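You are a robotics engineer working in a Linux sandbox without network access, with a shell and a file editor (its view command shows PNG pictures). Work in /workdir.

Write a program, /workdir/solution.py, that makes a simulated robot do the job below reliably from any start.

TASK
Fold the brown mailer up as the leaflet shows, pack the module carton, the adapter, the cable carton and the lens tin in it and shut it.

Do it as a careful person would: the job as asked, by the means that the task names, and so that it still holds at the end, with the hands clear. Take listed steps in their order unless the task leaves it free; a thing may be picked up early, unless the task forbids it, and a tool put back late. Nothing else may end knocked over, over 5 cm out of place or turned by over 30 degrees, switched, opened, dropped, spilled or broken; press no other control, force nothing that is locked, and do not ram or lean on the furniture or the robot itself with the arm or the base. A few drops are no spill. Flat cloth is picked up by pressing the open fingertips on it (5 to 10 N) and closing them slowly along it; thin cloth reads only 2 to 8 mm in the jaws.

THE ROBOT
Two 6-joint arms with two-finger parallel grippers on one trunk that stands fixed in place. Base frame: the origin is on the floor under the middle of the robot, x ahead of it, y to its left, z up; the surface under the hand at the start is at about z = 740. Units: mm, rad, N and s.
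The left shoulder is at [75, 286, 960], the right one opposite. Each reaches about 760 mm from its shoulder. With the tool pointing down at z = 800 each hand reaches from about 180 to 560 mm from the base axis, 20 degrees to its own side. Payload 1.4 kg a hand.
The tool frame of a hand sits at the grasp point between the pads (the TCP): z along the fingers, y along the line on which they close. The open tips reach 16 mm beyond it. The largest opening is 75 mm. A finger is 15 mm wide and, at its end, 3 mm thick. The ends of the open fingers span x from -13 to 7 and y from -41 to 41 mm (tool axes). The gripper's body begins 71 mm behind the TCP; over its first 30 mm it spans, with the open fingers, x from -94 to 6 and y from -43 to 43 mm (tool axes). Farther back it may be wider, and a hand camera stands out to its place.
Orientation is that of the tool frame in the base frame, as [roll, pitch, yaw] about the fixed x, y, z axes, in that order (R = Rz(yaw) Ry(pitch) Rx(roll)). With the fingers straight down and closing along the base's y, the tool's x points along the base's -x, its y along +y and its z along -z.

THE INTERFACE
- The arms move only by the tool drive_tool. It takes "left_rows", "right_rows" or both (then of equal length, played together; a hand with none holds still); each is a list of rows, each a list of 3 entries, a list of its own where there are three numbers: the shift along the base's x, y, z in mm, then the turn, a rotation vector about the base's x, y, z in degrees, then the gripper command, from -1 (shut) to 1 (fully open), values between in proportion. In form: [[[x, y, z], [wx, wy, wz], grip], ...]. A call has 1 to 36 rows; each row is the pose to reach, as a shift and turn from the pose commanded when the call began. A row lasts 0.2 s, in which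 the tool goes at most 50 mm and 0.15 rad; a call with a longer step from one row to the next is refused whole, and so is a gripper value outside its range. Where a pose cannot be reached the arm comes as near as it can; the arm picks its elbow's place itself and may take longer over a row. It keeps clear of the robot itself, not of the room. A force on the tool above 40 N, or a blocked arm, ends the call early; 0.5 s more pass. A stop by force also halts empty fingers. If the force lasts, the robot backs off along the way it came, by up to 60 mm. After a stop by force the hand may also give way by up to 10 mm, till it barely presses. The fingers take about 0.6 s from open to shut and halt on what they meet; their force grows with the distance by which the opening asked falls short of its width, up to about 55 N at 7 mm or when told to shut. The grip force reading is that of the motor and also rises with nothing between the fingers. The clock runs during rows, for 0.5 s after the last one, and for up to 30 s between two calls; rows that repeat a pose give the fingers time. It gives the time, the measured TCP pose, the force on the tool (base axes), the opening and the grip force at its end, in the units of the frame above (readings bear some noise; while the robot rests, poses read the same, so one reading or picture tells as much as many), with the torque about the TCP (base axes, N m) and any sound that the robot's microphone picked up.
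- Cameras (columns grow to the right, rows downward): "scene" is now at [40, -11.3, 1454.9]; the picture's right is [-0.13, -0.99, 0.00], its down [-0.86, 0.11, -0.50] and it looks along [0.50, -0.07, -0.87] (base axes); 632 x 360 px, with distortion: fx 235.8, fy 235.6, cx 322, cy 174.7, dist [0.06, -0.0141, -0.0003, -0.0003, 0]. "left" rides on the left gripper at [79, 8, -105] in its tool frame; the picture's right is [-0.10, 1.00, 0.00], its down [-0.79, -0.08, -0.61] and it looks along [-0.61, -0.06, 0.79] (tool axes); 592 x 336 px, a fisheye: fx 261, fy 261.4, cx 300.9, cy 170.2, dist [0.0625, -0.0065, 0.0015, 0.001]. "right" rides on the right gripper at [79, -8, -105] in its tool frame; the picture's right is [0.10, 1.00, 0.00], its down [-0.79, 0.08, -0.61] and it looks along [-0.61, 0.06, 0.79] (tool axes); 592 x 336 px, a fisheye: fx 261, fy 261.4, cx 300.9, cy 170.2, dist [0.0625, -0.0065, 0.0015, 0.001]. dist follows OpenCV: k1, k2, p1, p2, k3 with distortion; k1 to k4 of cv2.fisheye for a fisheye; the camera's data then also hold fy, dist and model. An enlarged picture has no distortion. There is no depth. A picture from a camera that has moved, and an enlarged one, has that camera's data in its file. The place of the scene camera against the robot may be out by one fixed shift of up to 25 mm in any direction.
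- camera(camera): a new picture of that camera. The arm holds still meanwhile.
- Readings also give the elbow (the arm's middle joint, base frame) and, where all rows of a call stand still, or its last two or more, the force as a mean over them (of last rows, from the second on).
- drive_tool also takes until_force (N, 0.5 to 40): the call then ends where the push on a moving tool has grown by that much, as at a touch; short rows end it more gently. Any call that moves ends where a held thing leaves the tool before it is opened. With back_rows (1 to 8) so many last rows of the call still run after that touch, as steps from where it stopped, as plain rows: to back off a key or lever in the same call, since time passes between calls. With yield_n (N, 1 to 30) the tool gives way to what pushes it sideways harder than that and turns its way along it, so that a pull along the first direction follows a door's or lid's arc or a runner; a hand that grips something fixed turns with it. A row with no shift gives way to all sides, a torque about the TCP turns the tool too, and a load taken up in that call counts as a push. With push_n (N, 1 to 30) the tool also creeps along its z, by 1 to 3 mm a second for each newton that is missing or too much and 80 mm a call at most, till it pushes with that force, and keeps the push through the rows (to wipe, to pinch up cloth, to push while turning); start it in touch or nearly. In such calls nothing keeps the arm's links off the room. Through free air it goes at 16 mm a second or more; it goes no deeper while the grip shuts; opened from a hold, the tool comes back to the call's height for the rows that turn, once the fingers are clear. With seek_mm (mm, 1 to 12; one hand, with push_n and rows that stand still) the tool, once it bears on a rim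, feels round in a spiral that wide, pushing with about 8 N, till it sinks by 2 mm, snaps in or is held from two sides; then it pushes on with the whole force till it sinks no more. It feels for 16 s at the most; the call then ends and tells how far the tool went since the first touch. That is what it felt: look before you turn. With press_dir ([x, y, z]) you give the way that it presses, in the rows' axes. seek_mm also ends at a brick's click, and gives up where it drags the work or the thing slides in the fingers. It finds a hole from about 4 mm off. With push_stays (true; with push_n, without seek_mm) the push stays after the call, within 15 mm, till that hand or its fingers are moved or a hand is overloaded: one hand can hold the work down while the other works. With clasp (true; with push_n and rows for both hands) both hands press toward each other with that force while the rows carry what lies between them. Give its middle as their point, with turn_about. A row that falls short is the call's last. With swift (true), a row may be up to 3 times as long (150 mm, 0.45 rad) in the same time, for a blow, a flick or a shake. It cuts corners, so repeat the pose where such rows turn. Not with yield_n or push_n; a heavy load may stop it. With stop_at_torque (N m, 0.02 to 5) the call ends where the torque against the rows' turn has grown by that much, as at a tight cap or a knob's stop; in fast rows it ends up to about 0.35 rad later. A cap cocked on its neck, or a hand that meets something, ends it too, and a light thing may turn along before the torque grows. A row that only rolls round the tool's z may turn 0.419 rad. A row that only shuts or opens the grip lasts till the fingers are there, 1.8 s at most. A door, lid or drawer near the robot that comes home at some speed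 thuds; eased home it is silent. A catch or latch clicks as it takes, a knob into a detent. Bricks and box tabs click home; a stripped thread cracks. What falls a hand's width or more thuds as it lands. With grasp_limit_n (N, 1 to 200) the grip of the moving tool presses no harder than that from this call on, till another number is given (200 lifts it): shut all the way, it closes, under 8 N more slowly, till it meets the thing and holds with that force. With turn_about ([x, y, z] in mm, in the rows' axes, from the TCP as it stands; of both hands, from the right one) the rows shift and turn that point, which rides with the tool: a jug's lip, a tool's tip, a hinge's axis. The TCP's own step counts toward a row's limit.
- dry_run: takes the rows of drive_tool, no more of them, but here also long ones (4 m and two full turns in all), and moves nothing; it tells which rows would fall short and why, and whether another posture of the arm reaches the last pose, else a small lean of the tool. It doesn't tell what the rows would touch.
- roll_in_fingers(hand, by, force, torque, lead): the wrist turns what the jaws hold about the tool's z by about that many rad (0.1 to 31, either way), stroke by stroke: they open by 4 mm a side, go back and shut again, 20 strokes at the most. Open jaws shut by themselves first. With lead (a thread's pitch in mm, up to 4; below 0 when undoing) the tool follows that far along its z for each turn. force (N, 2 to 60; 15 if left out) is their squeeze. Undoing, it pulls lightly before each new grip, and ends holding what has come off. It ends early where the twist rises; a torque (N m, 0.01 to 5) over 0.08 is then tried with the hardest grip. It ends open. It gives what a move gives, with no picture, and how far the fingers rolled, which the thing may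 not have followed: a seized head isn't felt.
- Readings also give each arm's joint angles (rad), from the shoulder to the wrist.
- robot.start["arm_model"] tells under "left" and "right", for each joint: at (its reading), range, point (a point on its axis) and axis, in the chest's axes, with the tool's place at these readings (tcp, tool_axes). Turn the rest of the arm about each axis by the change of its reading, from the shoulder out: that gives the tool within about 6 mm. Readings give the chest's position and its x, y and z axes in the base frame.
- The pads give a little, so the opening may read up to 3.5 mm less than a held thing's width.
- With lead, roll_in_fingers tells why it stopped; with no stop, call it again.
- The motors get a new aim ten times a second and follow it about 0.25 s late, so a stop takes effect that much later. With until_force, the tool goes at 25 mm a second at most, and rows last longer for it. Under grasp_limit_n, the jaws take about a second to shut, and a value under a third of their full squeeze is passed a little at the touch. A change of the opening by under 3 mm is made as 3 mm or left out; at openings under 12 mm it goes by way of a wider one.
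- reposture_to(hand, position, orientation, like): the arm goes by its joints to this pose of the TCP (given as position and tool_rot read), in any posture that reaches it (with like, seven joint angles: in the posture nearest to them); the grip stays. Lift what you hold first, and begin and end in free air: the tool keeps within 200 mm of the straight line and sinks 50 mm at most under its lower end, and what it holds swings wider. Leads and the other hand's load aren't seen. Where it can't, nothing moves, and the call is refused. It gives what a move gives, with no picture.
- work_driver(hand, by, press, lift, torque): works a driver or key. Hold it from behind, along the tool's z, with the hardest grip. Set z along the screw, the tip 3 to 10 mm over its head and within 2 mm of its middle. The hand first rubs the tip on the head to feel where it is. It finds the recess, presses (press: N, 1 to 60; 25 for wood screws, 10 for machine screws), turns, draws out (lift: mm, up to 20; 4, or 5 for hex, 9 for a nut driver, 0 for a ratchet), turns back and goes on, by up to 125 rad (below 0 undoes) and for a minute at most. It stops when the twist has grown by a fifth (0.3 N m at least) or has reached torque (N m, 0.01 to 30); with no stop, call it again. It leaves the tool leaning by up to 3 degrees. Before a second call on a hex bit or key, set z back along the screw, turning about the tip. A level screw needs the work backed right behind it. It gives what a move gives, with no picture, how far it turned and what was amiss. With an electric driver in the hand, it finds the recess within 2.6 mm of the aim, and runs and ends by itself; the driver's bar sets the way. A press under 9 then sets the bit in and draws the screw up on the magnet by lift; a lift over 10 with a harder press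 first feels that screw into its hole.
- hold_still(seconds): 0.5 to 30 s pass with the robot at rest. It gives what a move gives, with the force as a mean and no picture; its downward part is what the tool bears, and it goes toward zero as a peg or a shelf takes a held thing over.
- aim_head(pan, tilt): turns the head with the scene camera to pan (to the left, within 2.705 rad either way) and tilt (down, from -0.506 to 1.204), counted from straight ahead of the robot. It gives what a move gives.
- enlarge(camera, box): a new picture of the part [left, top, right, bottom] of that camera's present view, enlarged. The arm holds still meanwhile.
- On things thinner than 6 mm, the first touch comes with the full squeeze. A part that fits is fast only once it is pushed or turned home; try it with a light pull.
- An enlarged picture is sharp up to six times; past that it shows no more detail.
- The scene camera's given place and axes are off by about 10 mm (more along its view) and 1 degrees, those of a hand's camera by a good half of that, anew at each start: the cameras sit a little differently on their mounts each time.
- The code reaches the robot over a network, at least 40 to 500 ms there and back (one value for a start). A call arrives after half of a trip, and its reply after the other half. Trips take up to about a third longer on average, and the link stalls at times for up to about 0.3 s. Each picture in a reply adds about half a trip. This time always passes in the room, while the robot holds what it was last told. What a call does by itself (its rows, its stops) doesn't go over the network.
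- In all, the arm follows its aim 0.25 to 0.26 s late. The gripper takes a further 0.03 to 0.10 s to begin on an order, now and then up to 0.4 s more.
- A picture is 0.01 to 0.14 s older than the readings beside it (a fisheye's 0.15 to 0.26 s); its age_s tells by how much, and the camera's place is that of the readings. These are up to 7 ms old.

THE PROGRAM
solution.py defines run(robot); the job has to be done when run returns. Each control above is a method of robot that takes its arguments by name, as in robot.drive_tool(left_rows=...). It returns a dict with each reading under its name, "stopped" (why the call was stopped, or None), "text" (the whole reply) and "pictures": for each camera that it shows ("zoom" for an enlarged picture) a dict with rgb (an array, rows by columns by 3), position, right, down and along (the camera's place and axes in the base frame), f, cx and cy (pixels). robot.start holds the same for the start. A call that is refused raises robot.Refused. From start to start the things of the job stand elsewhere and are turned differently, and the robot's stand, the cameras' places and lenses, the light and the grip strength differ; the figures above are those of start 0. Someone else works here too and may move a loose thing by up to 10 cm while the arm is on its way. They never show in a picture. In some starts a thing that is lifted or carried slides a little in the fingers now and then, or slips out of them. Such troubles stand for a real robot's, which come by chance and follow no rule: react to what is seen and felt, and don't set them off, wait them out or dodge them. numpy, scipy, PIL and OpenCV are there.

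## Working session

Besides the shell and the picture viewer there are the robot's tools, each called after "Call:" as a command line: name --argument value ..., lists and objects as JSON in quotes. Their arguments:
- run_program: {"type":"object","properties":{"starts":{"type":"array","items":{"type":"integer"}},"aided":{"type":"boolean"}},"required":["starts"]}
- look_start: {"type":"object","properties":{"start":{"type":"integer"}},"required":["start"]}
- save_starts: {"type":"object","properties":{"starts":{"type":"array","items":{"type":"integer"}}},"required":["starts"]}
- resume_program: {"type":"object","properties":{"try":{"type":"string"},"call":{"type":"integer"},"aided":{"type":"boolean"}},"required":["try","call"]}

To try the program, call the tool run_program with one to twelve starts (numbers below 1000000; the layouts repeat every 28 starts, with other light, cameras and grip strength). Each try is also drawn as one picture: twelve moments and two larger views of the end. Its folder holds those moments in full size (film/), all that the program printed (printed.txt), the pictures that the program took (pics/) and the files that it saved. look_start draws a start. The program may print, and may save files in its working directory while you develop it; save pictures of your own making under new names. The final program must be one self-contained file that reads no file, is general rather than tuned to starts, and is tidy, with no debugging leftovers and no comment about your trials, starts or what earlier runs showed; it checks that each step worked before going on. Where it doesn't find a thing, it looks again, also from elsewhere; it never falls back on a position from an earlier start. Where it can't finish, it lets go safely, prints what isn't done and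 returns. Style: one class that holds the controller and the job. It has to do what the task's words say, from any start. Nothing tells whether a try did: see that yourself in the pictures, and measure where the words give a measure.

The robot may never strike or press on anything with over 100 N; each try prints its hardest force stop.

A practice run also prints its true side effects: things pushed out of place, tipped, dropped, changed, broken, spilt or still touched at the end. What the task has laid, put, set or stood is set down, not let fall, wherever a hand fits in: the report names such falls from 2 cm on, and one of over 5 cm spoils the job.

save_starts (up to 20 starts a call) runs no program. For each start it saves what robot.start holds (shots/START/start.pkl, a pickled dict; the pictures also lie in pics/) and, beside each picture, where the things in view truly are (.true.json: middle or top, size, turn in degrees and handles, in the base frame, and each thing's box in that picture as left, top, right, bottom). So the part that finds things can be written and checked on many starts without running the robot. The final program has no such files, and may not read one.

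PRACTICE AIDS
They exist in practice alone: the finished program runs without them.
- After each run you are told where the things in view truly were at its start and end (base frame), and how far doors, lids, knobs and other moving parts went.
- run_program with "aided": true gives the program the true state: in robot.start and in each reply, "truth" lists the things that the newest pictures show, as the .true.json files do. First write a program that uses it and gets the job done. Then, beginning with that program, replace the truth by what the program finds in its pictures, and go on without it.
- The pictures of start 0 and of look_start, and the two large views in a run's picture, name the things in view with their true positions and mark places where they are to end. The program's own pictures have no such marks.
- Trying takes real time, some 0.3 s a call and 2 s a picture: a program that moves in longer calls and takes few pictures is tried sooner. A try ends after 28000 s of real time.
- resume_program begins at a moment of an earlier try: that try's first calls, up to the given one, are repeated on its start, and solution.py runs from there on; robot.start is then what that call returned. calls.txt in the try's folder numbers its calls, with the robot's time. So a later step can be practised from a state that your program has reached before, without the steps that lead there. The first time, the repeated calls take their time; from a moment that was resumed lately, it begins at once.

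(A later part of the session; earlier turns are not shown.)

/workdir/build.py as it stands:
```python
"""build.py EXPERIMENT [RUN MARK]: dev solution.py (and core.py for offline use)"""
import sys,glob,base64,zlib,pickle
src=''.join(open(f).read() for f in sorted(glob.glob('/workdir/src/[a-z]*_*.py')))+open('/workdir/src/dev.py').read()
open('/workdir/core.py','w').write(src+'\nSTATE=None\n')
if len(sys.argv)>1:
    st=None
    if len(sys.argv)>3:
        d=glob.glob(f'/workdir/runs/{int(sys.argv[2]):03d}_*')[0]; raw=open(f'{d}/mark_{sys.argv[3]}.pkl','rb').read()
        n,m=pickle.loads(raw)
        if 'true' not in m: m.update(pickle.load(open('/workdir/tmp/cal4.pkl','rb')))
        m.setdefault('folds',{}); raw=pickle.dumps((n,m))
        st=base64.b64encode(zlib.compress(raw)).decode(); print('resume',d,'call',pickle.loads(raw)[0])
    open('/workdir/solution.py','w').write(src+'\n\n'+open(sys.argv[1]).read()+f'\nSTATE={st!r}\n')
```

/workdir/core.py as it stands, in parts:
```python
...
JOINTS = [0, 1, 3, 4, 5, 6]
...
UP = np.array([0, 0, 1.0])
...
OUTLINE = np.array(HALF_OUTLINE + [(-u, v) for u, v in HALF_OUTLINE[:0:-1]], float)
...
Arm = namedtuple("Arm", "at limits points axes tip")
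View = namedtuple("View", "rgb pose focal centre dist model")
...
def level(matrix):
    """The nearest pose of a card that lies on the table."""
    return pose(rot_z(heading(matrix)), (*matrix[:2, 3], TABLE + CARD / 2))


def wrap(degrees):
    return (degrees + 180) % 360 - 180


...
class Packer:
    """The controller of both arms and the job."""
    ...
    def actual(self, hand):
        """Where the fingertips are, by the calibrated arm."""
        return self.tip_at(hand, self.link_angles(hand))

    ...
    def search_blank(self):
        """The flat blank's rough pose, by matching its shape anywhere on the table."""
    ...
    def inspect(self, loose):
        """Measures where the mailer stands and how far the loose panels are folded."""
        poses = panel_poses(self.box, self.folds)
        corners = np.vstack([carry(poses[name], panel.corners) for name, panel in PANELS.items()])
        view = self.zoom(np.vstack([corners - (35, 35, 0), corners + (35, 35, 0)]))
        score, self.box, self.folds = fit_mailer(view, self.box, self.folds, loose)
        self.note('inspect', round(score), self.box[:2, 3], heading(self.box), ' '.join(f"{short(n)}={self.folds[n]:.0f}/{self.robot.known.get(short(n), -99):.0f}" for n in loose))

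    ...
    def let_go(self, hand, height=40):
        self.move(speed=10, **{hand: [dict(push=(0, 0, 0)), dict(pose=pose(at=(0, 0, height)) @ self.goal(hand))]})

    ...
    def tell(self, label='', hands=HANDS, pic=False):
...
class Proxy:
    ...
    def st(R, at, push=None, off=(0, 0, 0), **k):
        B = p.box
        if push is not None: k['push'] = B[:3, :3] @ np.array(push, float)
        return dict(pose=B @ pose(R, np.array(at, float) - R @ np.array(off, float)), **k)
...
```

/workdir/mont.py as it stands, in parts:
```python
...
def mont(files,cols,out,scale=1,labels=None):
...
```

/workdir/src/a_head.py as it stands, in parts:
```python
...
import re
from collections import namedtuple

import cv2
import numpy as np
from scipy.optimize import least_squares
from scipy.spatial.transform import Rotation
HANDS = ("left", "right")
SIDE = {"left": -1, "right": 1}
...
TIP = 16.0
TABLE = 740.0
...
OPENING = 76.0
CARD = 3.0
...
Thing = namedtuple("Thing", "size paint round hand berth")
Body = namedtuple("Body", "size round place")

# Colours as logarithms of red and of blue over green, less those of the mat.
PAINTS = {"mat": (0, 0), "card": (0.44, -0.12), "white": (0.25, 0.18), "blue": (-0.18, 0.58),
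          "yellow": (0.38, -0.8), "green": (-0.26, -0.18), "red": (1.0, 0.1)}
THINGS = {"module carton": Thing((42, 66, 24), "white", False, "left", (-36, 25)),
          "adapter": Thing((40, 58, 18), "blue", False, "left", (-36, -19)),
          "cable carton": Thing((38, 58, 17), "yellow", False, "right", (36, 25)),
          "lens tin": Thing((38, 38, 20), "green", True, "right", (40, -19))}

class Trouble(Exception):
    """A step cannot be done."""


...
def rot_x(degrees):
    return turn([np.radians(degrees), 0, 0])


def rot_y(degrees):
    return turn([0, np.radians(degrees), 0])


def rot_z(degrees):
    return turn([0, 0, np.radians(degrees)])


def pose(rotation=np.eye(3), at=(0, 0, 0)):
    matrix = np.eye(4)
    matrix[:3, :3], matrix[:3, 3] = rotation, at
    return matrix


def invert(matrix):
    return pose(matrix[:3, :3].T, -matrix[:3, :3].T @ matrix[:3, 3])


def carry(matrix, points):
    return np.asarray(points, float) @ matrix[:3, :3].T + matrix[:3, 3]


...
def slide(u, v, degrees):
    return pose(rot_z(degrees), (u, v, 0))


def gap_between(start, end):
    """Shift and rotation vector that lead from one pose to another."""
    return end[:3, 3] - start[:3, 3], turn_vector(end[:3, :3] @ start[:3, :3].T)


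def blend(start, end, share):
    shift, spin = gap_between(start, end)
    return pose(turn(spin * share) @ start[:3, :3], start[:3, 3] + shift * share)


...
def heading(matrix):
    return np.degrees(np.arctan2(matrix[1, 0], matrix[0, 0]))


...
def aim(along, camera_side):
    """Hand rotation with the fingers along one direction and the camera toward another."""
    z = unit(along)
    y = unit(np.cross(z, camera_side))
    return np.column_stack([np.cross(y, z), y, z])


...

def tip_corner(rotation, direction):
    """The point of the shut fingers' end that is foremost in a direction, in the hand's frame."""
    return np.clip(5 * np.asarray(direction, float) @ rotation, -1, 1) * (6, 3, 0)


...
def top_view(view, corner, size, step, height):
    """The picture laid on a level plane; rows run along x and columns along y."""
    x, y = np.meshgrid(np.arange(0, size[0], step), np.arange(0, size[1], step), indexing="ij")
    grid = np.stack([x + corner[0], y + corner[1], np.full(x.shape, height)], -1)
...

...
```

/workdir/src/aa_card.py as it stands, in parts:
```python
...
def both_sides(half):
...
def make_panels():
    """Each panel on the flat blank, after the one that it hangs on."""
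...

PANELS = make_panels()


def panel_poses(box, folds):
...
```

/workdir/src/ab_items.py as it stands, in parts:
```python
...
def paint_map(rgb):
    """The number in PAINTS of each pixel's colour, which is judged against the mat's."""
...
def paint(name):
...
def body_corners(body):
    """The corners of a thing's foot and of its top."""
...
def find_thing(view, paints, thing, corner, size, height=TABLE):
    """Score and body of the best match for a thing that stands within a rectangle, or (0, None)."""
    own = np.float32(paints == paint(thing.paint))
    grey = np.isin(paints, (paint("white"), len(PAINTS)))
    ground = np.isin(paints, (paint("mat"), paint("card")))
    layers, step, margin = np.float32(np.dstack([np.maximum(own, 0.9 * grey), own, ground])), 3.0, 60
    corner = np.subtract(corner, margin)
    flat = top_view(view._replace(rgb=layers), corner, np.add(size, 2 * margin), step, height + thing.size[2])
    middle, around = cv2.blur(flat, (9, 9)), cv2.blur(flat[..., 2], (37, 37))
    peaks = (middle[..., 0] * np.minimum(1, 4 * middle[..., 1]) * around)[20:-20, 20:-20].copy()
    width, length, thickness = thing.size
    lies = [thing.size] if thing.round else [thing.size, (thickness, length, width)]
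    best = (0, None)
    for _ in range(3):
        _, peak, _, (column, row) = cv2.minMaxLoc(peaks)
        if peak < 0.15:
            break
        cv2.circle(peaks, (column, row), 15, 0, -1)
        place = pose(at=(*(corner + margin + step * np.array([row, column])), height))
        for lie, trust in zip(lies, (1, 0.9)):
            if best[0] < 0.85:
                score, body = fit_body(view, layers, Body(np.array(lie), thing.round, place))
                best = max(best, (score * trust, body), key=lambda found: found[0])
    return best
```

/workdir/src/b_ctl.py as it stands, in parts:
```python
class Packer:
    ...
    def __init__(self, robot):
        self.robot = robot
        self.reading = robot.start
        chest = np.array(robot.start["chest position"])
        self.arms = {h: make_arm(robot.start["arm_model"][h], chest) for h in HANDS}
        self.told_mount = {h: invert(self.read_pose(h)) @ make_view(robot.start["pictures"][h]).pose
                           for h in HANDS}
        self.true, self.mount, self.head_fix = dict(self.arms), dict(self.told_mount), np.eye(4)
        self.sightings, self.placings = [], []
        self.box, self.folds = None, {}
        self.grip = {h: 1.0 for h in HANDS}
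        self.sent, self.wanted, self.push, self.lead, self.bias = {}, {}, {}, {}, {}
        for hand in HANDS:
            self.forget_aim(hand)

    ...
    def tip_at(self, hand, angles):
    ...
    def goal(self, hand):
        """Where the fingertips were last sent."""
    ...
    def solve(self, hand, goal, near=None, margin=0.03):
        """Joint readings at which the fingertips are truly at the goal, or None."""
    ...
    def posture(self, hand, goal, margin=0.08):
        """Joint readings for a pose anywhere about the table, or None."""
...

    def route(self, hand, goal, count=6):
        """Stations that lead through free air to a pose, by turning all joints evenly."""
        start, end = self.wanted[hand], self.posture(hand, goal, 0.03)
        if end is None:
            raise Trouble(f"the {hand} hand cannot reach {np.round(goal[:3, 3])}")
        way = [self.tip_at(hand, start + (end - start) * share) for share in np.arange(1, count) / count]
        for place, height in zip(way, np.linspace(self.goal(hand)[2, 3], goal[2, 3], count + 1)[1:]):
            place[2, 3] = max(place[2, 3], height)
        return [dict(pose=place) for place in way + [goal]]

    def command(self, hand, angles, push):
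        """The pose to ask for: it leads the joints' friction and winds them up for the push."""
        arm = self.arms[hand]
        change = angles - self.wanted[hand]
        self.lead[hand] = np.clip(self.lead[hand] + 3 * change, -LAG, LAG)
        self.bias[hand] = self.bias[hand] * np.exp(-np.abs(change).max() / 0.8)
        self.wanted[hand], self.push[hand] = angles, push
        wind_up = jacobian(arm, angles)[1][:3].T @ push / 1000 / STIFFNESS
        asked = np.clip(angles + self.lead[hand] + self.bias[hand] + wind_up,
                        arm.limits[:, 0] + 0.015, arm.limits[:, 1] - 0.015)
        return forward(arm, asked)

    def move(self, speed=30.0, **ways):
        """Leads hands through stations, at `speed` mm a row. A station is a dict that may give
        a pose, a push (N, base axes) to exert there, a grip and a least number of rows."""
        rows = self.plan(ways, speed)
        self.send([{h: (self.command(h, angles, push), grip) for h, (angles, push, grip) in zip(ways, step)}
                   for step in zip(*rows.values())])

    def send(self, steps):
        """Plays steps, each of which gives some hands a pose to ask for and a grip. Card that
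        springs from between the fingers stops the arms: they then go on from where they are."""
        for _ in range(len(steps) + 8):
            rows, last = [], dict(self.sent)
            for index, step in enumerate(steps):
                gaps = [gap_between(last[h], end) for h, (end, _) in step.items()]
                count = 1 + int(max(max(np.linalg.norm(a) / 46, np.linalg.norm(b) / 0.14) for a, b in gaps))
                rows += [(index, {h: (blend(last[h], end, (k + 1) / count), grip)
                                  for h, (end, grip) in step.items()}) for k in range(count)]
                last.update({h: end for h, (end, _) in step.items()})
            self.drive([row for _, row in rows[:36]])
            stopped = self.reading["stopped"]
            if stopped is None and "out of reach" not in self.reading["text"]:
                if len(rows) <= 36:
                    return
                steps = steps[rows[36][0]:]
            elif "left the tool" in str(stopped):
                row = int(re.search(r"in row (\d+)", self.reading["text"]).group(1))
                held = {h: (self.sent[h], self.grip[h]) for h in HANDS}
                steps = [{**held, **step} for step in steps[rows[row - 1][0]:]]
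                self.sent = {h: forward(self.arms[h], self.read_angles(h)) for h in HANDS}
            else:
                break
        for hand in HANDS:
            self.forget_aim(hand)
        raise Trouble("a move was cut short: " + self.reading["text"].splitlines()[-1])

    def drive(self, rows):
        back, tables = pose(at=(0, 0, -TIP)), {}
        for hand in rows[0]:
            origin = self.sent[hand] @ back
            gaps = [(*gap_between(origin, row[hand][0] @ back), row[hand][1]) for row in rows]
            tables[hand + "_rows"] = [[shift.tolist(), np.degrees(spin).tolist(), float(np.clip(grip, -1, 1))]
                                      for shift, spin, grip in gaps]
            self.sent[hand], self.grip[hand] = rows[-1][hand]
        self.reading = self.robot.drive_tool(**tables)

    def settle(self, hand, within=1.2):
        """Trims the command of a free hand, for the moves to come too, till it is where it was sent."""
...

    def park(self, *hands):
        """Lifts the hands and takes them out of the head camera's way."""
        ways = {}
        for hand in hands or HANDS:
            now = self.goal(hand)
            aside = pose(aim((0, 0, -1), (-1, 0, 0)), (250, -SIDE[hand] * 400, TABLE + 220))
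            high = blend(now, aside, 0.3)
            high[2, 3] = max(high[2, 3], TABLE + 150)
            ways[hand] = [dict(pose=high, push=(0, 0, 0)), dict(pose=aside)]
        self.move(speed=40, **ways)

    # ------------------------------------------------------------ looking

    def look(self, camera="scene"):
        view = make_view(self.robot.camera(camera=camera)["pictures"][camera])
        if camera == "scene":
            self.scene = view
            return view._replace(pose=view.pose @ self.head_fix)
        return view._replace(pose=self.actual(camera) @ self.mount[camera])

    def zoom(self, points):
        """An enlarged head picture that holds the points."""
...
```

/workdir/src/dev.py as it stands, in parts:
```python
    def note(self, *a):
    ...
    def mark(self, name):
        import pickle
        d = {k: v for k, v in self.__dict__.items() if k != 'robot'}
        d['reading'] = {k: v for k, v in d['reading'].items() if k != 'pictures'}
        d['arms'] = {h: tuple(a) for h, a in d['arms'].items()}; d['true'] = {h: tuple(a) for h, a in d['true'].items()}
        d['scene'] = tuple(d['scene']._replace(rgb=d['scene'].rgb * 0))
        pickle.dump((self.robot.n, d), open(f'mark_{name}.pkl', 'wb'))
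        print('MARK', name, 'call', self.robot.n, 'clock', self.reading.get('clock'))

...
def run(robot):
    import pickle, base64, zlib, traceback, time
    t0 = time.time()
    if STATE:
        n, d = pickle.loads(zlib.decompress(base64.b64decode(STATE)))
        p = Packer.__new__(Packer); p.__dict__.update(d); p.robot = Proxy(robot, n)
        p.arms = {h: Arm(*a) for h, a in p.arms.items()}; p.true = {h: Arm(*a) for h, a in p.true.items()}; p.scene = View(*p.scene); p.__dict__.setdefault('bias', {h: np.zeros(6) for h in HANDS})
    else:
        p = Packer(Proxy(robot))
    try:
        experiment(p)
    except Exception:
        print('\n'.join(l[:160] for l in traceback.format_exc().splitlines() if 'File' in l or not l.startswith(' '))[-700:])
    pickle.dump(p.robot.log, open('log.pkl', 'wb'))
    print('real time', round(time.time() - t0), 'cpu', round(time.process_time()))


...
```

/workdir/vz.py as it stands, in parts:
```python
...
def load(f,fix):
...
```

```bash
cd /workdir && python3 - <<'E'
s=open('src/a_head.py').read()
a=s.index('THINGS = {'); b=s.index('class Trouble')
s=s[:a]+'''THINGS = {"module carton": Thing((42, 66, 24), "white", False, "left", (-34, 26)),
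          "adapter": Thing((40, 58, 18), "blue", False, "left", (-27, -21)),
          "cable carton": Thing((38, 58, 17), "yellow", False, "right", (36, 27)),
          "lens tin": Thing((38, 38, 20), "green", True, "right", (36, -19))}

# Where the hands come near the table while they fold, in the mailer's frame.
HALF_ELBOW_ROOM = [(320, -170), (320, -75), (262, -75), (262, 130), (160, 130), (160, 290)]
MAP_CORNER, MAP_SIZE, MAP_STEP = np.array([150, -650]), (700, 1300), 2.5


'''+s[b:]
s=s.replace('Body = namedtuple("Body", "size round place")\n','Body = namedtuple("Body", "size round place")\nGrasp = namedtuple("Grasp", "frame tip width")\n')
s=s.replace("from scipy.optimize import","from scipy.ndimage import maximum_filter1d\nfrom scipy.optimize import")
s=s.replace('''def tip_corner(''','''def grip_for(gap):
    return min(1, 2 * gap / OPENING - 1)


def backed(tip, distance):
    return tip @ pose(at=(0, 0, -distance))


def raised(place, height):
    return pose(at=(0, 0, height)) @ place


def hand_points(gap):
    """Points all over the fingers, the gripper's body and the camera, in the hand's frame."""
    sections = [(0, 6, 3), (12, 16, 4.5), (21, 24, 6), (32, 34, 9), (41, 44, 12), (52, 56, 16), (68, 94, 22)]
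    fingers = [(x, side * (gap / 2 + y), -z) for z, width, thickness in sections
               for x in np.linspace(-width, 6, 2 + width // 14) for y in (0, thickness) for side in (1, -1)]
    body = [(x, y, -z) for x in range(-94, 7, 20) for y in np.linspace(-43, 43, 6) for z in (82, 111)]
    camera = [(x, y, -z) for x in (75, 97) for y in (-20, 0, 20) for z in (122, 146)]
    return np.array(fingers + body + camera)


def tip_corner(''')
open('src/a_head.py','w').write(s)

s=open('src/ab_items.py').read()
s+='''

# ---------------------------------------------------------------- the table's map

def cells(points):
    """Row and column of points on the map."""
    index = np.round((np.asarray(points)[..., :2] - MAP_CORNER) / MAP_STEP)
    return np.int32(np.clip(index, 0, np.divide(MAP_SIZE, MAP_STEP) - 1))


def patch(*polygons):
    """The map's cells within these polygons."""
    mask = np.zeros(np.int32(np.divide(MAP_SIZE, MAP_STEP)), np.uint8)
    for polygon in polygons:
        cv2.fillPoly(mask, [cells(polygon)[:, ::-1].copy()], 1)
    return mask


def disc(radius):
    return cv2.getStructuringElement(cv2.MORPH_ELLIPSE, (2 * round(radius / MAP_STEP) + 1,) * 2)


def widened(layer, radius):
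    return cv2.dilate(layer, disc(radius))


def shadow(eye, points):
    """What a convex thing hides of the table."""
    cast = eye + (points - eye) * (TABLE - eye[2]) / (points[:, 2:] - eye[2])
    return patch(cv2.convexHull(np.float32(cast[:, :2]))[:, 0])


def flat(place, outline):
    return carry(place, np.c_[outline, np.zeros(len(outline))])
'''
s=s.replace("flat = top_view(view._replace","plan = top_view(view._replace").replace("cv2.blur(flat, (9, 9)), cv2.blur(flat[..., 2]","cv2.blur(plan, (9, 9)), cv2.blur(plan[..., 2]")
open('src/ab_items.py','w').write(s)

s=open('src/b_ctl.py').read()
a=s.index('    def route(self'); b=s.index('    def command(self')
s=s[:a]+'''    def route(self, hand, goal, heights=None):
        """Stations that lead to a pose by turning all joints evenly, over whatever is in the way."""
        here, start, end = self.goal(hand), self.wanted[hand], self.posture(hand, goal, 0.03)
        if end is None:
            raise Trouble(f"the {hand} hand cannot reach {np.round(goal[:3, 3])}")
        count = 2 + int(max(np.linalg.norm(gap_between(here, goal)[0]) / 30, np.abs(end - start).max() / 0.11))
        postures = np.linspace(start, end, count + 1)[1:-1]
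        plain = [self.tip_at(hand, angles) for angles in postures]
        way = [raised(place, z - place[2, 3]) for place, z in zip(plain, np.linspace(here[2, 3], goal[2, 3], count + 1)[1:])]
        if heights is not None:
            lifts = maximum_filter1d([max(0, 8 - headroom(heights, place, OPENING, True)) for place in way], 3)
            way = [raised(place, lift) for place, lift in zip(way, lifts)]
        way = [place if self.solve(hand, place, angles, 0.05) is not None else spare
               for place, spare, angles in zip(way, plain, postures)]
        return [dict(pose=place) for place in way + [goal]]

'''+s[b:]
s=s.replace('''    def move(self, speed=30.0, **ways):''','''    def move(self, speed=30.0, squeeze=None, **ways):''')
s=s.replace('''                   for step in zip(*rows.values())])

    def send(self, steps):''','''                   for step in zip(*rows.values())], squeeze)

    def send(self, steps, squeeze):''')
s=s.replace("self.drive([row for _, row in rows[:36]])","self.drive([row for _, row in rows[:36]], squeeze)")
s=s.replace('''    def drive(self, rows):
        back, tables = pose(at=(0, 0, -TIP)), {}
''','''    def drive(self, rows, squeeze):
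        back, tables = pose(at=(0, 0, -TIP)), {"grasp_limit_n": squeeze} if squeeze else {}
''')
a=s.index('    def park(self'); b=s.index('    # ------------------------------------------------------------ looking')
s=s[:a]+'''    def park(self, *hands, ahead=250):
        """Lifts the hands and takes them out of the head camera's way."""
        ways = {}
        for hand in hands or HANDS:
            aside = pose(aim((0, 0, -1), (-1, 0, 0)), (ahead, -SIDE[hand] * (650 - ahead), TABLE + 220))
            if np.linalg.norm(gap_between(self.goal(hand), aside)[0]) > 10:
                ways[hand] = [dict(station, push=(0, 0, 0)) for station in self.route(hand, aside, self.heights())]
        if ways:
            self.move(speed=45, **ways)

'''+s[b:]
s=s.replace("        self.box, self.folds = None, {}\n","        self.box, self.folds = None, {}\n        self.things, self.packed, self.clutter, self.bare, self.edge = {}, [], None, None, None\n")
open('src/b_ctl.py','w').write(s)

open('src/ab_items.py','a').write('''

def headroom(heights, tip, gap, laden=False):
    """How far a hand is above all that stands on the table."""
    points = carry(tip, hand_points(gap))
    if laden:
        points = np.vstack([points, tip[:3, 3] + [(x, y, -6) for x in (-30, 0, 30) for y in (-30, 0, 30)]])
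    return (points[:, 2] - TABLE - heights[tuple(cells(points).T)]).min()


def grasp_on(body, bearing, degrees, short=0):
    """A grasp with the fingers leaning toward a bearing in the thing's frame, short of its middle."""
    slope, across = np.radians(degrees), np.radians(bearing)
    tip = pose(rot_y(-degrees) @ aim((0, 0, -1), (-1, 0, 0)),
               ((body.size[2] / 2 - 4) * np.tan(slope) - short, 0, 4.5 + 3 * abs(np.sin(slope))))
    width = body.size[0] if body.round else body.size[int(abs(np.cos(across)) > 0.7)]
    return Grasp(body.place @ pose(rot_z(bearing)), tip, width)


def berth_frame(thing, width):
    """Where a grasp's frame is to come in the mailer. In the back row the thing is tipped
    forward, which keeps the hand off the lid."""
    u, v = thing.berth
    if v < 0:
        return pose(rot_z(90), (u, v, CARD / 2))
    return pose(rot_x(18), (u, v - width / 2, CARD / 2)) @ pose(rot_z(0 if u < 0 else 180), (0, width / 2, 0))
''')
E
cat > src/d_pack.py <<'E'

    # ------------------------------------------------------------ the table and the things on it

    def survey(self):
        """Finds the things that are not yet packed, the table's edge and what else stands on it."""
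        wanted, things = [name for name in THINGS if name not in self.packed], {}
        for ahead in (250, 130):
            self.park(ahead=ahead)
            self.look()
            views = [self.zoom([(x, side * y, TABLE) for x in (230, 790) for y in (-20, 560)]) for side in (-1, 1)]
            paints = [paint_map(view.rgb) for view in views]
            for name in (name for name in wanted if name not in things):
                found = [find_thing(*seen, THINGS[name], (200, -620), (600, 1240)) for seen in zip(views, paints)]
                for score, body in sorted(found, key=lambda match: -match[0]):
                    body = self.spot(name, body) if score > 0.3 and name not in things else None
                    if body is not None:
                        things[name] = body
            if len(things) == len(wanted):
                self.things.update(things)
                return self.draw_map(views, paints)
        raise Trouble("not in sight: " + ", ".join(name for name in wanted if name not in things))

    def spot(self, name, body, hand=None, least=0.68):
        """The thing as a close view shows it near where it is thought to be, or None."""
        middle = body.place[:3, 3]
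        view = self.look(hand) if hand else self.zoom([middle - 70, middle + 70])
        score, body = find_thing(view, paint_map(view.rgb), THINGS[name], middle[:2] - 45, (90, 90), middle[2])
        self.note('   spot', name, hand, score, body and body.place[:2, 3], body and heading(body.place))
        return body if score > least else None

    def draw_map(self, views, paints):
        kinds = [("mat",), ("mat", "card"), ("red",), ("red", "white")]
        right, left = (top_view(view._replace(rgb=np.float32(np.dstack(
            [np.isin(seen, [paint(name) for name in kind]) for kind in kinds]))),
            MAP_CORNER, MAP_SIZE, MAP_STEP, TABLE) for view, seen in zip(views, paints))
        middle = cells((0, 0))[1]
        mat, ground, red, tall = np.moveaxis(np.uint8(np.hstack([right[:, :middle], left[:, middle:]]) > 0.4), -1, 0)
        starts = cv2.morphologyEx(mat, cv2.MORPH_OPEN, disc(8))[:, middle - 160:middle + 160].argmax(0)
        self.edge = MAP_CORNER[0] + MAP_STEP * np.percentile(starts, 25)
        eye, poses = views[0].pose[:3, 3], panel_poses(self.box, self.folds)
        known = [np.vstack(body_corners(body)) for body in self.things.values()]
        known += [carry(poses[name], panel.corners) for name, panel in PANELS.items()]
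        foreign = 1 - widened(np.max([shadow(eye, points) for points in known], axis=0), 8)
        foreign[:cells((self.edge + 10, 0))[0]] = 0
        low = np.maximum(red, cv2.morphologyEx(1 - ground, cv2.MORPH_OPEN, disc(5))) * foreign
        self.clutter = np.maximum(14 * low, 80 * cv2.morphologyEx(tall * foreign, cv2.MORPH_OPEN, disc(14)))
        self.bare = 1 - low
        self.bare[:cells((self.edge + 10, 0))[0]] = 0

    def heights(self, but=None, box=None, folds=None):
        """How high the table is built up, cell by cell."""
        heights = patch() if self.clutter is None else self.clutter.copy()
        solids = [np.vstack(body_corners(body)) for name, body in self.things.items() if name != but]
        if self.box is not None:
            poses = panel_poses(self.box if box is None else box, self.folds if folds is None else folds)
            solids += [carry(poses[name], panel.corners) for name, panel in PANELS.items()]
        for points in solids:
            top = np.uint8(np.clip(points[:, 2].max() - TABLE, 0, 255))
            heights = np.maximum(heights, top * patch(cv2.convexHull(np.float32(points[:, :2]))[:, 0]))
        return widened(heights, 5)

    # ------------------------------------------------------------ taking and setting down

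    def strain(self, hand, heights, tip, width):
        """How awkward it is to come to a thing with the fingertips there; None if it cannot be done."""
        poses = [tip, backed(tip, 25), backed(tip, 70), raised(tip, 35)]
        room = min(headroom(heights, place, min(OPENING, width + 24)) for place in poses)
        if room < 0.5:
            return None
        postures = []
        for place in poses:
            postures.append(self.posture(hand, place))
            if postures[-1] is None or np.abs(postures[-1] - postures[0]).max() > 1:
                return None
        return abs(postures[0][5]) + 0.3 * abs(postures[0][4] - np.pi / 2)

    def grasps(self, hand, heights, body, bearings, leans):
        """The grasps that can be made, lean by lean and the easiest first."""
        for degrees, skew, short in leans:
            turns = range(0, 360, 20) if body.round else [bearing + side for bearing in bearings for side in {skew, -skew}]
            grasps = [grasp_on(body, bearing, degrees, short / (1 + body.round)) for bearing in turns]
            strains = [self.strain(hand, heights, grasp.frame @ grasp.tip, grasp.width) for grasp in grasps]
            for _, _, index in sorted((grasp.width > 50, strain, index) for index, (grasp, strain)
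                                      in enumerate(zip(grasps, strains)) if strain is not None):
                yield grasps[index]

    def packing_grasp(self, name, body, heights):
        """A grasp with which the thing can be set on its berth, or None."""
        thing = THINGS[name]
        bearings, leans = ((90, 270), (8, 18, 0, 26)) if thing.berth[1] > 0 else ((0, 180), (22, 26))
        return next(self.grasps(thing.hand, heights, body, bearings, [(degrees, 0, 0) for degrees in leans]), None)

    def take(self, name, choose):
        """Lifts a thing by the grasp that `choose` gives for it. False if it has to be sought anew."""
        hand = THINGS[name].hand
        for _ in range(3):
            before, grasp = self.things[name], choose(self.things[name])
            if grasp is None:
                return False
            tip, wide = grasp.frame @ grasp.tip, grip_for(grasp.width + 24)
            way = self.route(hand, backed(tip, 70), self.heights())
            self.move(speed=40, **{hand: [dict(station, grip=wide, rows=1) for station in way] + [dict(rows=2)]})
            body = self.spot(name, before, hand)
            if body is None:
                return False
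            change = invert(before.place) @ body.place
            angle = 0 if body.round else (heading(change) + 90) % 180 - 90
            self.things[name] = body._replace(place=before.place @ slide(*change[:2, 3], angle))
            if np.linalg.norm(change[:2, 3]) < 12 and abs(angle) < 10 and (body.size == before.size).all():
                break
        else:
            return False
        tip = self.things[name].place @ invert(before.place) @ tip
        self.move(speed=20, **{hand: [dict(pose=backed(tip, 32))]})
        self.settle(hand, 1.5)
        self.move(speed=8, **{hand: [dict(pose=tip), dict(rows=1)]})
        self.move(squeeze=25, **{hand: [dict(grip=-1, rows=1), dict(rows=6)]})
        if self.holds(hand, grasp):
            self.move(speed=10, **{hand: [dict(pose=raised(tip, 35))]})
        if not self.holds(hand, grasp):
            self.release(hand, OPENING)
        return self.grip[hand] < -0.99

    def holds(self, hand, grasp):
        self.note('   holds', self.reading[hand + "_finger_gap"], grasp.width, self.reading[hand + "_gripper_force"])
        return -7 < self.reading[hand + "_finger_gap"] - grasp.width < 12

    def release(self, hand, gap):
        self.move(squeeze=200, **{hand: [dict(grip=grip_for(gap), rows=1), dict(rows=3)]})
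        self.move(speed=14, **{hand: [dict(pose=backed(self.goal(hand), 75), push=(0, 0, 0))]})

    def set_down(self, hand, grasp, tip, play):
        self.settle(hand, 1.5)
        self.move(speed=10, **{hand: [dict(pose=blend(tip, self.goal(hand), 0.3))]})
        self.move(speed=5, **{hand: [dict(pose=tip), dict(push=(0, 0, -1), rows=2)]})
        held = self.holds(hand, grasp)
        self.release(hand, self.reading[hand + "_finger_gap"] + play)
        return held

    # ------------------------------------------------------------ making room

    def plan_move(self, name, body, banned, tray):
        """A grasp, and a frame to bring it to off the banned cells, from where the thing can be
        packed if any such place is free."""
        hand = THINGS[name].hand
        heights, later = self.heights(name), self.heights(name, *tray)
        free = cv2.erode(self.bare * (1 - banned) * (np.maximum(heights, later) == 0), disc(18))
        base = self.true[hand].points[0, :2]
        places = np.array([(x, y) for x in range(280, 680, 15) for y in range(-550, 551, 15)])
        places = places[free[tuple(cells(places).T)] > 0]
        room = cv2.distanceTransform(free, cv2.DIST_L2, 3)[tuple(cells(places).T)] * MAP_STEP
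        reach = np.linalg.norm(places - base, axis=1)
        cost = (0.3 * np.linalg.norm(places - body.place[:2, 3], axis=1) + np.maximum(np.abs(reach - 420), 50)
                - 4 * np.minimum(room, 40))
        places = places[np.argsort(cost)][np.sort(cost) < np.inf][:400]
        leans = [(10, 0, 0), (25, 0, 0), (35, 0, 0), (44, 0, 0), (44, 0, 10), (44, 20, 8), (48, 0, 14), (48, 20, 12)]
        spare = None
        for grasp in islice(self.grasps(hand, heights, body, (90, 270, 0, 180), leans), 3):
            for place in places[np.linalg.norm(places - base, axis=1) < 620][:120:2]:
                outward = np.degrees(np.arctan2(*(place - base)[::-1]))
                for bearing in outward + np.array([0, 45, -45, 80, -80]):
                    frame = pose(rot_z(bearing), (*place, TABLE))
                    moved = body._replace(place=frame @ invert(grasp.frame) @ body.place)
                    if (widened(patch(body_corners(moved)[0]), 6) * (banned | 1 - self.bare | (heights > 0))).any():
                        continue
                    if self.strain(hand, heights, frame @ grasp.tip, grasp.width) is None:
                        continue
                    if self.packing_grasp(name, moved, later) is not None:
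                        return grasp, frame
                    spare = spare or (grasp, frame)
        return spare

    def move_thing(self, name, banned, tray):
        """Sets a thing down somewhere else on the table."""
        hand, plan = THINGS[name].hand, []

        def choose(body):
            plan[:] = self.plan_move(name, body, banned, tray) or [None]
            return plan[0]

        if self.take(name, choose):
            grasp, frame = plan
            self.note('move', name, 'to', frame[:2, 3], heading(frame))
            tip = frame @ grasp.tip
            self.move(speed=30, **{hand: self.route(hand, raised(tip, 35), self.heights(name))})
            self.set_down(hand, grasp, tip, 20)
            self.things[name] = self.things[name]._replace(place=frame @ invert(grasp.frame) @ self.things[name].place)

    def clear(self, banned, goal):
        """Moves the things off the banned cells, to where they can be packed from."""
        tray = (goal, TRAY)
        for _ in range(4):
            astray = [name for name, body in self.things.items() if name not in self.packed
                      and (patch(body_corners(body)[0]) * banned).any()]
            if not astray:
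                return
            for name in astray:
                self.move_thing(name, banned, tray)
                self.park(THINGS[name].hand)
            self.survey()
        raise Trouble("there is no room to fold the mailer")

    # ------------------------------------------------------------ packing

    def pack(self, name):
        thing, hand = THINGS[name], THINGS[name].hand
        for _ in range(6):
            plan = []

            def choose(body):
                plan[:] = [self.packing_grasp(name, body, self.heights(name))]
                return plan[0]

            if choose(self.things[name]) is None:
                near = widened(patch(flat(self.box, both_sides([(150, -90), (150, 90)]))), 60)
                self.move_thing(name, near, (self.box, self.folds))
            elif self.take(name, choose) and self.bring_in(name, plan[0]):
                self.park(hand)
                self.packed.append(name)
                return
            self.survey()
        raise Trouble(f"the {name} could not be packed")

    def bring_in(self, name, grasp):
        """Carries a thing round the lid and over the wall and sets it on its berth."""
        thing, hand = THINGS[name], THINGS[name].hand
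        frame = self.box @ berth_frame(thing, grasp.width)
        tip = frame @ grasp.tip
        over = pose(at=74 * frame[:3, 2] - 8 * (thing.berth[1] < 0) * self.box[:3, 1]) @ tip
        beside = pose(self.box[:3, :3] @ invert(self.box)[:3, :3] @ tip[:3, :3], carry(self.box, (SIDE[hand] * 235, -25, 42)))
        self.move(speed=30, **{hand: self.route(hand, beside, self.heights(name))})
        if self.holds(hand, grasp):
            rise = pose(tip[:3, :3], carry(self.box, (SIDE[hand] * 150, -25, 82)))
            self.move(speed=20, **{hand: [dict(pose=rise), dict(pose=over)]})
        if not self.holds(hand, grasp):
            self.move(squeeze=200, **{hand: [dict(grip=1)]})
            return False
        self.things[name] = self.things[name]._replace(
            place=pose(self.box[:3, :3] @ rot_z(90), carry(self.box, (*thing.berth, CARD / 2))))
        return self.set_down(hand, grasp, tip, 11)
E
python3 - <<'E'
s=open('/workdir/src/a_head.py').read()
s=s.replace("from collections import namedtuple\n","from collections import namedtuple\nfrom itertools import islice\n")
open('/workdir/src/a_head.py','w').write(s)
s=open('/workdir/src/aa_card.py').read()
s=s.replace('''PANELS = make_panels()
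''','''PANELS = make_panels()
TRAY = {name: 0 if name in ("floor", "lid", "tuck") or "wing" in name else 90 for name in PANELS}
''')
open('/workdir/src/aa_card.py','w').write(s)
s=open('/workdir/src/dev.py').read()
s=s.replace("        d['scene'] = tuple(","        d['things'] = {k: tuple(b) for k, b in d['things'].items()}\n        d['scene'] = tuple(")
s=s.replace("p.__dict__.setdefault('bias', {h: np.zeros(6) for h in HANDS})","revive(p)")
s+='''
def revive(p):
    for k, v in dict(bias={h: np.zeros(6) for h in HANDS}, things={}, packed=[], clutter=None, bare=None, edge=None).items(): p.__dict__.setdefault(k, v)
    p.things = {k: Body(*b) for k, b in p.things.items()}
'''
open('/workdir/src/dev.py','w').write(s)
E
sed -i "s/^TRAY=dict(F=89.*//" vz.py; python3 build.py
```

```text
(no output)
```

```bash
cd /workdir && cat >> src/ab_items.py <<'E'


def blank_at(x, y, yaw):
    """The pose of the flat blank with its middle at x, y."""
    return pose(rot_z(yaw), (x, y, TABLE + CARD / 2)) @ slide(0, -60, 0)


def blank_state(box):
    return np.r_[carry(box, (0, 60, 0))[:2], heading(box)]


def slide_steps(start, end):
    change = np.abs(np.subtract(end, start))
    return [blank_at(*state) for state in np.linspace(start, end, 3 + int(max(change[:2].max() / 15, change[2] / 6)))]
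E
cat > src/e_slide.py <<'E'

    # ------------------------------------------------------------ bringing the blank to where it can be folded

    def find_blank(self):
        self.park()
        self.box = self.search_blank()
        if self.box is None:
            raise Trouble("the flat mailer is not in sight")
        self.inspect({})

    def plan_slide(self, goal):
        """States of the blank that lead to the goal past all fixtures, and the cells that it sweeps."""
        start, end = blank_state(self.box), blank_state(goal)
        end[2] = start[2] + wrap(end[2] - start[2])
        paths = [[start, end]] + [[start, (x, y, start[2]), (x, y, end[2]), end]
                                  for x in self.edge + np.array([150, 185, 220]) for y in (0, -60, 60)]
        sweeps = [widened(patch(*[flat(place, OUTLINE) for leg in zip(path, path[1:]) for place in slide_steps(*leg)]), 10)
                  for path in paths]
        barred = self.clutter > 0
        barred[:8] = True
        feet = [patch(body_corners(body)[0]) for body in self.things.values()]
        costs = [(swept * barred).sum() + len(path) + 3 * sum((swept * foot).any() for foot in feet)
                 for path, swept in zip(paths, sweeps)]
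        self.note('slide costs', costs)
        return paths[np.argmin(costs)], sweeps[np.argmin(costs)]

    def drag(self, start, end):
        """Presses the tips of an open hand on the blank and takes it along."""
        places, options = slide_steps(start, end), []
        for hand, spin, v in product(HANDS, range(0, 360, 20), (40, 0, 80)):
            tips = [place @ pose(rot_z(spin) @ aim(-UP, (1, 0, 0)), (0, v, CARD / 2)) for place in places]
            postures = []
            for tip in (raised(tips[0], 45), tips[0], tips[len(tips) // 2], tips[-1], raised(tips[-1], 45)):
                postures.append(self.posture(hand, tip, 0.15))
                if postures[-1] is None:
                    break
            else:
                if np.abs(np.diff(postures, axis=0)).max() < 2.2:
                    options.append((np.abs(postures).max(0) @ (0, 0, 1, 0, 0, 0.3) + abs(v - 40) / 100, hand, tips))
        if not options:
            if len(places) < 6:
                raise Trouble("the flat mailer is out of reach")
            self.drag(start, np.add(start, end) / 2)
            return self.drag(np.add(start, end) / 2, end)
        _, hand, tips = min(options, key=lambda option: option[0])
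        self.park(*(other for other in HANDS if other != hand))
        way = self.route(hand, raised(tips[0], 45), self.heights())
        self.move(speed=40, **{hand: [dict(station, grip=1) for station in way] + [dict(pose=raised(tips[0], 10))]})
        self.move(speed=5, **{hand: [dict(pose=tips[0]), dict(push=(0, 0, -6))]})
        shifts = np.diff([tip[:3, 3] for tip in tips], axis=0)
        self.move(speed=12, **{hand: [dict(pose=tip, push=2.5 * shift / max(np.linalg.norm(shift), 8) - 6 * UP)
                                      for tip, shift in zip(tips[1:], shifts)] + [dict(rows=2)]})
        self.box = level(self.actual(hand) @ invert(tips[0]) @ places[0])
        self.note('dragged', hand, np.array(end), blank_state(self.box)); self.tell('drag', [hand])
        self.move(speed=10, **{hand: [dict(pose=level_tip(self.actual(hand), tips[-1]), push=(0, 0, -3), rows=2)]})
        self.let_go(hand, 45)

    def place_blank(self):
        """Clears the things away and slides the blank to the middle, its front wall toward the robot."""
        self.survey()
        goal = pose(rot_z(-90), (np.clip(self.edge + 150, 400, 470), 0, TABLE + CARD / 2))
        elbow_room = patch(flat(goal, both_sides(HALF_ELBOW_ROOM)))
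        for _ in range(4):
            miss = invert(goal) @ self.box
            if np.abs(miss[:2, 3] / (25, 12)).max() < 1 and abs(heading(miss)) < 4:
                return self.clear(elbow_room, goal)
            path, swept = self.plan_slide(goal)
            self.clear(np.maximum(swept, elbow_room), goal)
            for end in path[1:]:
                start = blank_state(self.box)
                self.drag(start, np.r_[end[:2], start[2] + wrap(end[2] - start[2])])
            self.find_blank()
            self.survey()
        raise Trouble("the flat mailer does not follow the hand")
E
python3 - <<'E'
s=open('/workdir/src/a_head.py').read()
s=s.replace("from itertools import islice\n","from itertools import islice, product\n")
open('/workdir/src/a_head.py','w').write(s)
s=open('/workdir/src/e_slide.py').read()
s=s.replace("        self.move(speed=10, **{hand: [dict(pose=level_tip(self.actual(hand), tips[-1]), push=(0, 0, -3), rows=2)]})\n","        self.move(speed=20, **{hand: [dict(pose=pose(tips[-1][:3, :3], self.actual(hand)[:3, 3]), push=(0, 0, -3), rows=2)]})\n")
open('/workdir/src/e_slide.py','w').write(s)
E
python3 build.py; cat > off2.py <<'E'
"""offline: planning of staging / sliding / packing on stored views"""
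from vz import *
import core,sys,g3
def make(s):
    n,d=pickle.load(open(f'runs/055_start{s}/mark_cal.pkl','rb'))
    p=Packer.__new__(Packer); p.__dict__.update(d); p.arms={h:Arm(*a) for h,a in p.arms.items()}; p.true={h:Arm(*a) for h,a in p.true.items()}; revive(p)
    class R: n=0; truth=[]; known={}; fresh={}
    p.robot=R(); out=pickle.load(open(f'runs/055_start{s}/views.pkl','rb')); views=[View(*out[2][1]),View(*out[1][1])]; paints=[paint_map(v.rgb) for v in views]
    for name,t in THINGS.items(): p.things[name]=max((find_thing(v,P,t,(200,-620),(600,1240)) for v,P in zip(views,paints)),key=lambda f:f[0])[1]
    p.draw_map(views,paints); p.rows=0; p.trace=[]
    def send(steps,squeeze):
        p.rows+=len(steps)+3
        for h in steps[0]:
            p.sent[h],p.grip[h]=steps[-1][h]; q=np.zeros(7); q[JOINTS]=p.wanted[h]; p.reading[h+'_joint angles']=q
            p.trace+=[st[h][0][:3,3] for st in steps]
    p.send=send; p.survey=p.park; p.find_blank=lambda:None; p.spot=lambda n,b,h=None:b; p.holds=lambda *a:True; p.tell=lambda *a,**k:None; p.settle=lambda *a:None
    return p
def picture(p,first,goal):
    im=np.dstack([p.bare*120,p.bare*160,p.bare*120]).astype(np.uint8); im[p.clutter>0]=(0,0,200); im[p.clutter>20]=(0,0,100)
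    def poly(P,c): cv2.polylines(im,[cells(P)[:,::-1].copy()],True,c,1)
    poly(flat(first[0],OUTLINE),(0,120,200)); poly(flat(p.box,OUTLINE),(0,220,255)); poly(flat(p.box,both_sides(HALF_ELBOW_ROOM)),(200,200,200))
    for b in first[1].values(): poly(body_corners(b)[0],(255,0,0))
    for b in goal.values(): poly(body_corners(b)[0],(255,255,255))
    return im[::-1,::-1]
if __name__=='__main__':
    ims=[]
    for s in map(int,sys.argv[1:]):
        p=make(s); first=(p.box,dict(p.things)); t0=time.time(); print('start',s,'edge',p.edge); staged={}
        try:
            p.place_blank(); staged=dict(p.things); print('  cpu',round(time.time()-t0),'sim',p.rows*0.2); p.folds=dict(TRAY)
            for name in THINGS: p.trace=[]; p.pack(name); print('  packed',name,'top',round(max(t[2] for t in p.trace[:-25])-740))
        except Trouble as e: print('TROUBLE',e)
        print('  cpu',round(time.time()-t0),'sim',p.rows*0.2); ims.append(picture(p,first,staged or p.things))
    mont(ims,3,'tmp/a.png',0.9,sys.argv[1:])
E
python3 off2.py 1 21 12 13 24 5 15
```

```text
start 1 edge 330.0
[0] slide costs [np.float64(8.0), np.float64(10.0), np.float64(10.0), np.float64(10.0), np.float64(10.0), np.float64(13.0), np.float64(10.0), np.float64(116.0), np.float64(22.0), np.float64(205.0)]
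[0] move module carton to [520.0, 320.0] 2.6
TROUBLE there is no room to fold the mailer
  cpu 2 sim 22.400000000000002
start 21 edge 270.0
[0] slide costs [np.float64(5.0), np.float64(7.0), np.float64(7.0), np.float64(7.0), np.float64(7.0), np.float64(7.0), np.float64(7.0), np.float64(7.0), np.float64(7.0), np.float64(10.0)]
[0] move module carton to [580.0, 290.0] -0.84
[0] move adapter to [640.0, 215.0] -8.14
[0] dragged right [480.0, 0.0, -90.0] [480.57, -1.01, -90.13]
  cpu 2 sim 64.4
  packed module carton top 210
  packed adapter top 211
  packed cable carton top 207
  packed lens tin top 202
  cpu 3 sim 174.0
start 12 edge 265.0
[0] slide costs [np.float64(8.0), np.float64(67.0), np.float64(62.0), np.float64(69.0), np.float64(10.0), np.float64(10.0), np.float64(10.0), np.float64(10.0), np.float64(10.0), np.float64(10.0)]
[0] move module carton to [430.0, 320.0] 2.97
[0] move cable carton to [490.0, -430.0] -16.43
[0] dragged right [475.0, 0.0, -90.0] [475.56, -0.99, -90.12]
  cpu 1 sim 59.800000000000004
  packed module carton top 202
  packed adapter top 212
  packed cable carton top 208
  packed lens tin top 208
  cpu 2 sim 170.0
start 13 edge 317.5
[0] slide costs [np.float64(8.0), np.float64(10.0), np.float64(10.0), np.float64(7.0), np.float64(10.0), np.float64(10.0), np.float64(7.0), np.float64(10.0), np.float64(10.0), np.float64(10.0)]
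[0] move lens tin to [505.0, -325.0] -3.16
[0] dragged left [467.5, 60.0, 36.82] [467.87, 61.01, 36.95]
[0] dragged left [467.5, 60.0, -90.0] [467.87, 61.02, -89.87]
[0] dragged right [527.5, 0.0, -90.0] [526.75, 0.94, -89.88]
  cpu 3 sim 70.0
[0] move module carton to [520.0, 365.0] 7.9
  packed module carton top 222
[0] move adapter to [520.0, 320.0] 2.41
  packed adapter top 225
[0] move cable carton to [430.0, -280.0] 3.2
  packed cable carton top 225
  packed lens tin top 204
  cpu 5 sim 257.0
start 24 edge 227.5
[0] slide costs [np.float64(8.0), np.float64(533.0), np.float64(539.0), np.float64(536.0), np.float64(56.0), np.float64(82.0), np.float64(49.0), np.float64(10.0), np.float64(10.0), np.float64(13.0)]
[0] move module carton to [430.0, 335.0] 5.79
[0] move cable carton to [490.0, -325.0] -3.57
[0] move lens tin to [415.0, -400.0] -15.93
[0] dragged right [460.0, 0.0, -90.0] [459.19, 0.73, -89.88]
  cpu 2 sim 80.80000000000001
  packed module carton top 202
  packed adapter top 202
  packed cable carton top 208
  packed lens tin top 204
  cpu 2 sim 188.4
start 5 edge 262.5
[0] slide costs [np.float64(2.0), np.float64(154.0), np.float64(157.0), np.float64(157.0), np.float64(4.0), np.float64(4.0), np.float64(7.0), np.float64(7.0), np.float64(4.0), np.float64(7.0)]
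[0] move cable carton to [415.0, -385.0] -13.32
[0] dragged left [472.5, 0.0, 270.0] [471.69, -0.78, -90.13]
  cpu 1 sim 42.6
  packed module carton top 208
[0] move adapter to [520.0, 275.0] -3.06
  packed adapter top 222
  packed cable carton top 203
  packed lens tin top 202
  cpu 2 sim 176.0
start 15 edge 280.0
[0] slide costs [np.float64(8.0), np.float64(10.0), np.float64(10.0), np.float64(10.0), np.float64(10.0), np.float64(10.0), np.float64(10.0), np.float64(10.0), np.float64(10.0), np.float64(10.0)]
[0] move cable carton to [430.0, -325.0] -3.88
[0] move lens tin to [520.0, -355.0] -6.78
[0] dragged left [490.0, 0.0, -90.0] [490.56, 1.0, -89.88]
  cpu 2 sim 60.0
  packed module carton top 211
  packed adapter top 210
  packed cable carton top 202
  packed lens tin top 207
  cpu 3 sim 176.0
```

View /workdir/tmp/a.png

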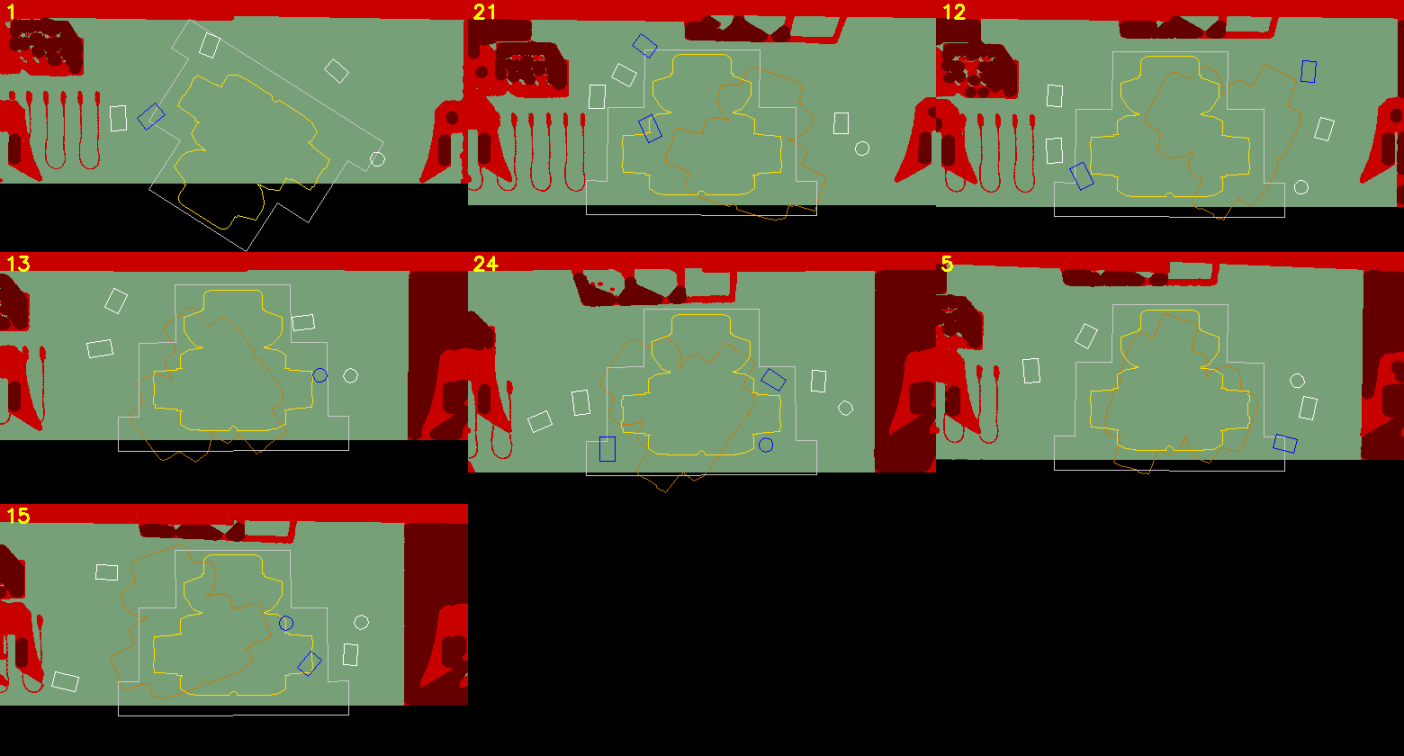

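```bash
cd /workdir && python3 - <<'E'
s=open('src/d_pack.py').read()
s=s.replace('''kinds = [("mat",), ("mat", "card"), ("red",), ("red", "white")]''','''kinds = [("mat",), ("red",), ("red", "white", "card")]''')
s=s.replace("mat, ground, red, tall = np","mat, red, tall = np").replace("cv2.morphologyEx(1 - ground, cv2.MORPH_OPEN, disc(5))","cv2.morphologyEx(1 - mat, cv2.MORPH_OPEN, disc(5))")
s=s.replace("        self.clutter = np.maximum(14 * low, 80 * cv2.morphologyEx(tall * foreign, cv2.MORPH_OPEN, disc(14)))","        tall = cv2.morphologyEx(tall * foreign, cv2.MORPH_CLOSE, disc(5))\n        self.clutter = np.maximum(14 * low, 80 * cv2.morphologyEx(tall, cv2.MORPH_OPEN, disc(14)))")
open('src/d_pack.py','w').write(s)
E
python3 build.py; cat > t.py <<'E'
from off2 import *
p=make(1); b=p.things['adapter']; H=p.heights('adapter'); print(b.place[:2,3],heading(b.place),p.true['left'].points[0])
for deg in (44,48,50,52):
  for short in (0,10,18):
    for bearing in (90,270):
        g=grasp_on(b,bearing,deg,short); t=g.frame@g.tip
        if t[0,2]<0: continue
        print(deg,short,[(round(headroom(H,q,64),1), None if (a:=p.posture('left',q,0.03)) is None else round(a[2],2)) for q in (t,backed(t,70),raised(t,35))])
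E
python3 t.py
```

```text
[722.33  66.  ] 69.0 [ 56.28 298.93 918.8 ]
44 0 [(np.float64(2.4), None), (np.float64(52.8), np.float64(0.75)), (np.float64(37.4), None)]
44 10 [(np.float64(2.4), None), (np.float64(52.8), np.float64(0.88)), (np.float64(37.4), None)]
44 18 [(np.float64(2.4), None), (np.float64(52.8), np.float64(0.97)), (np.float64(37.4), None)]
48 0 [(np.float64(2.3), None), (np.float64(49.1), np.float64(0.98)), (np.float64(37.3), None)]
48 10 [(np.float64(2.3), None), (np.float64(49.1), np.float64(1.08)), (np.float64(37.3), None)]
48 18 [(np.float64(2.3), np.float64(0.46)), (np.float64(49.1), np.float64(1.15)), (np.float64(37.3), np.float64(0.44))]
50 0 [(np.float64(2.2), None), (np.float64(47.2), np.float64(1.07)), (np.float64(37.2), None)]
50 10 [(np.float64(2.2), np.float64(0.4)), (np.float64(47.2), np.float64(1.16)), (np.float64(37.2), np.float64(0.39))]
50 18 [(np.float64(2.2), np.float64(0.62)), (np.float64(47.2), np.float64(1.22)), (np.float64(37.2), np.float64(0.62))]
52 0 [(np.float64(2.1), None), (np.float64(45.2), np.float64(1.14)), (np.float64(37.1), None)]
52 10 [(np.float64(2.1), np.float64(0.58)), (np.float64(45.2), np.float64(1.23)), (np.float64(37.1), np.float64(0.59))]
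52 18 [(np.float64(2.1), np.float64(0.73)), (np.float64(45.2), np.float64(1.29)), (np.float64(37.1), np.float64(0.73))]
```

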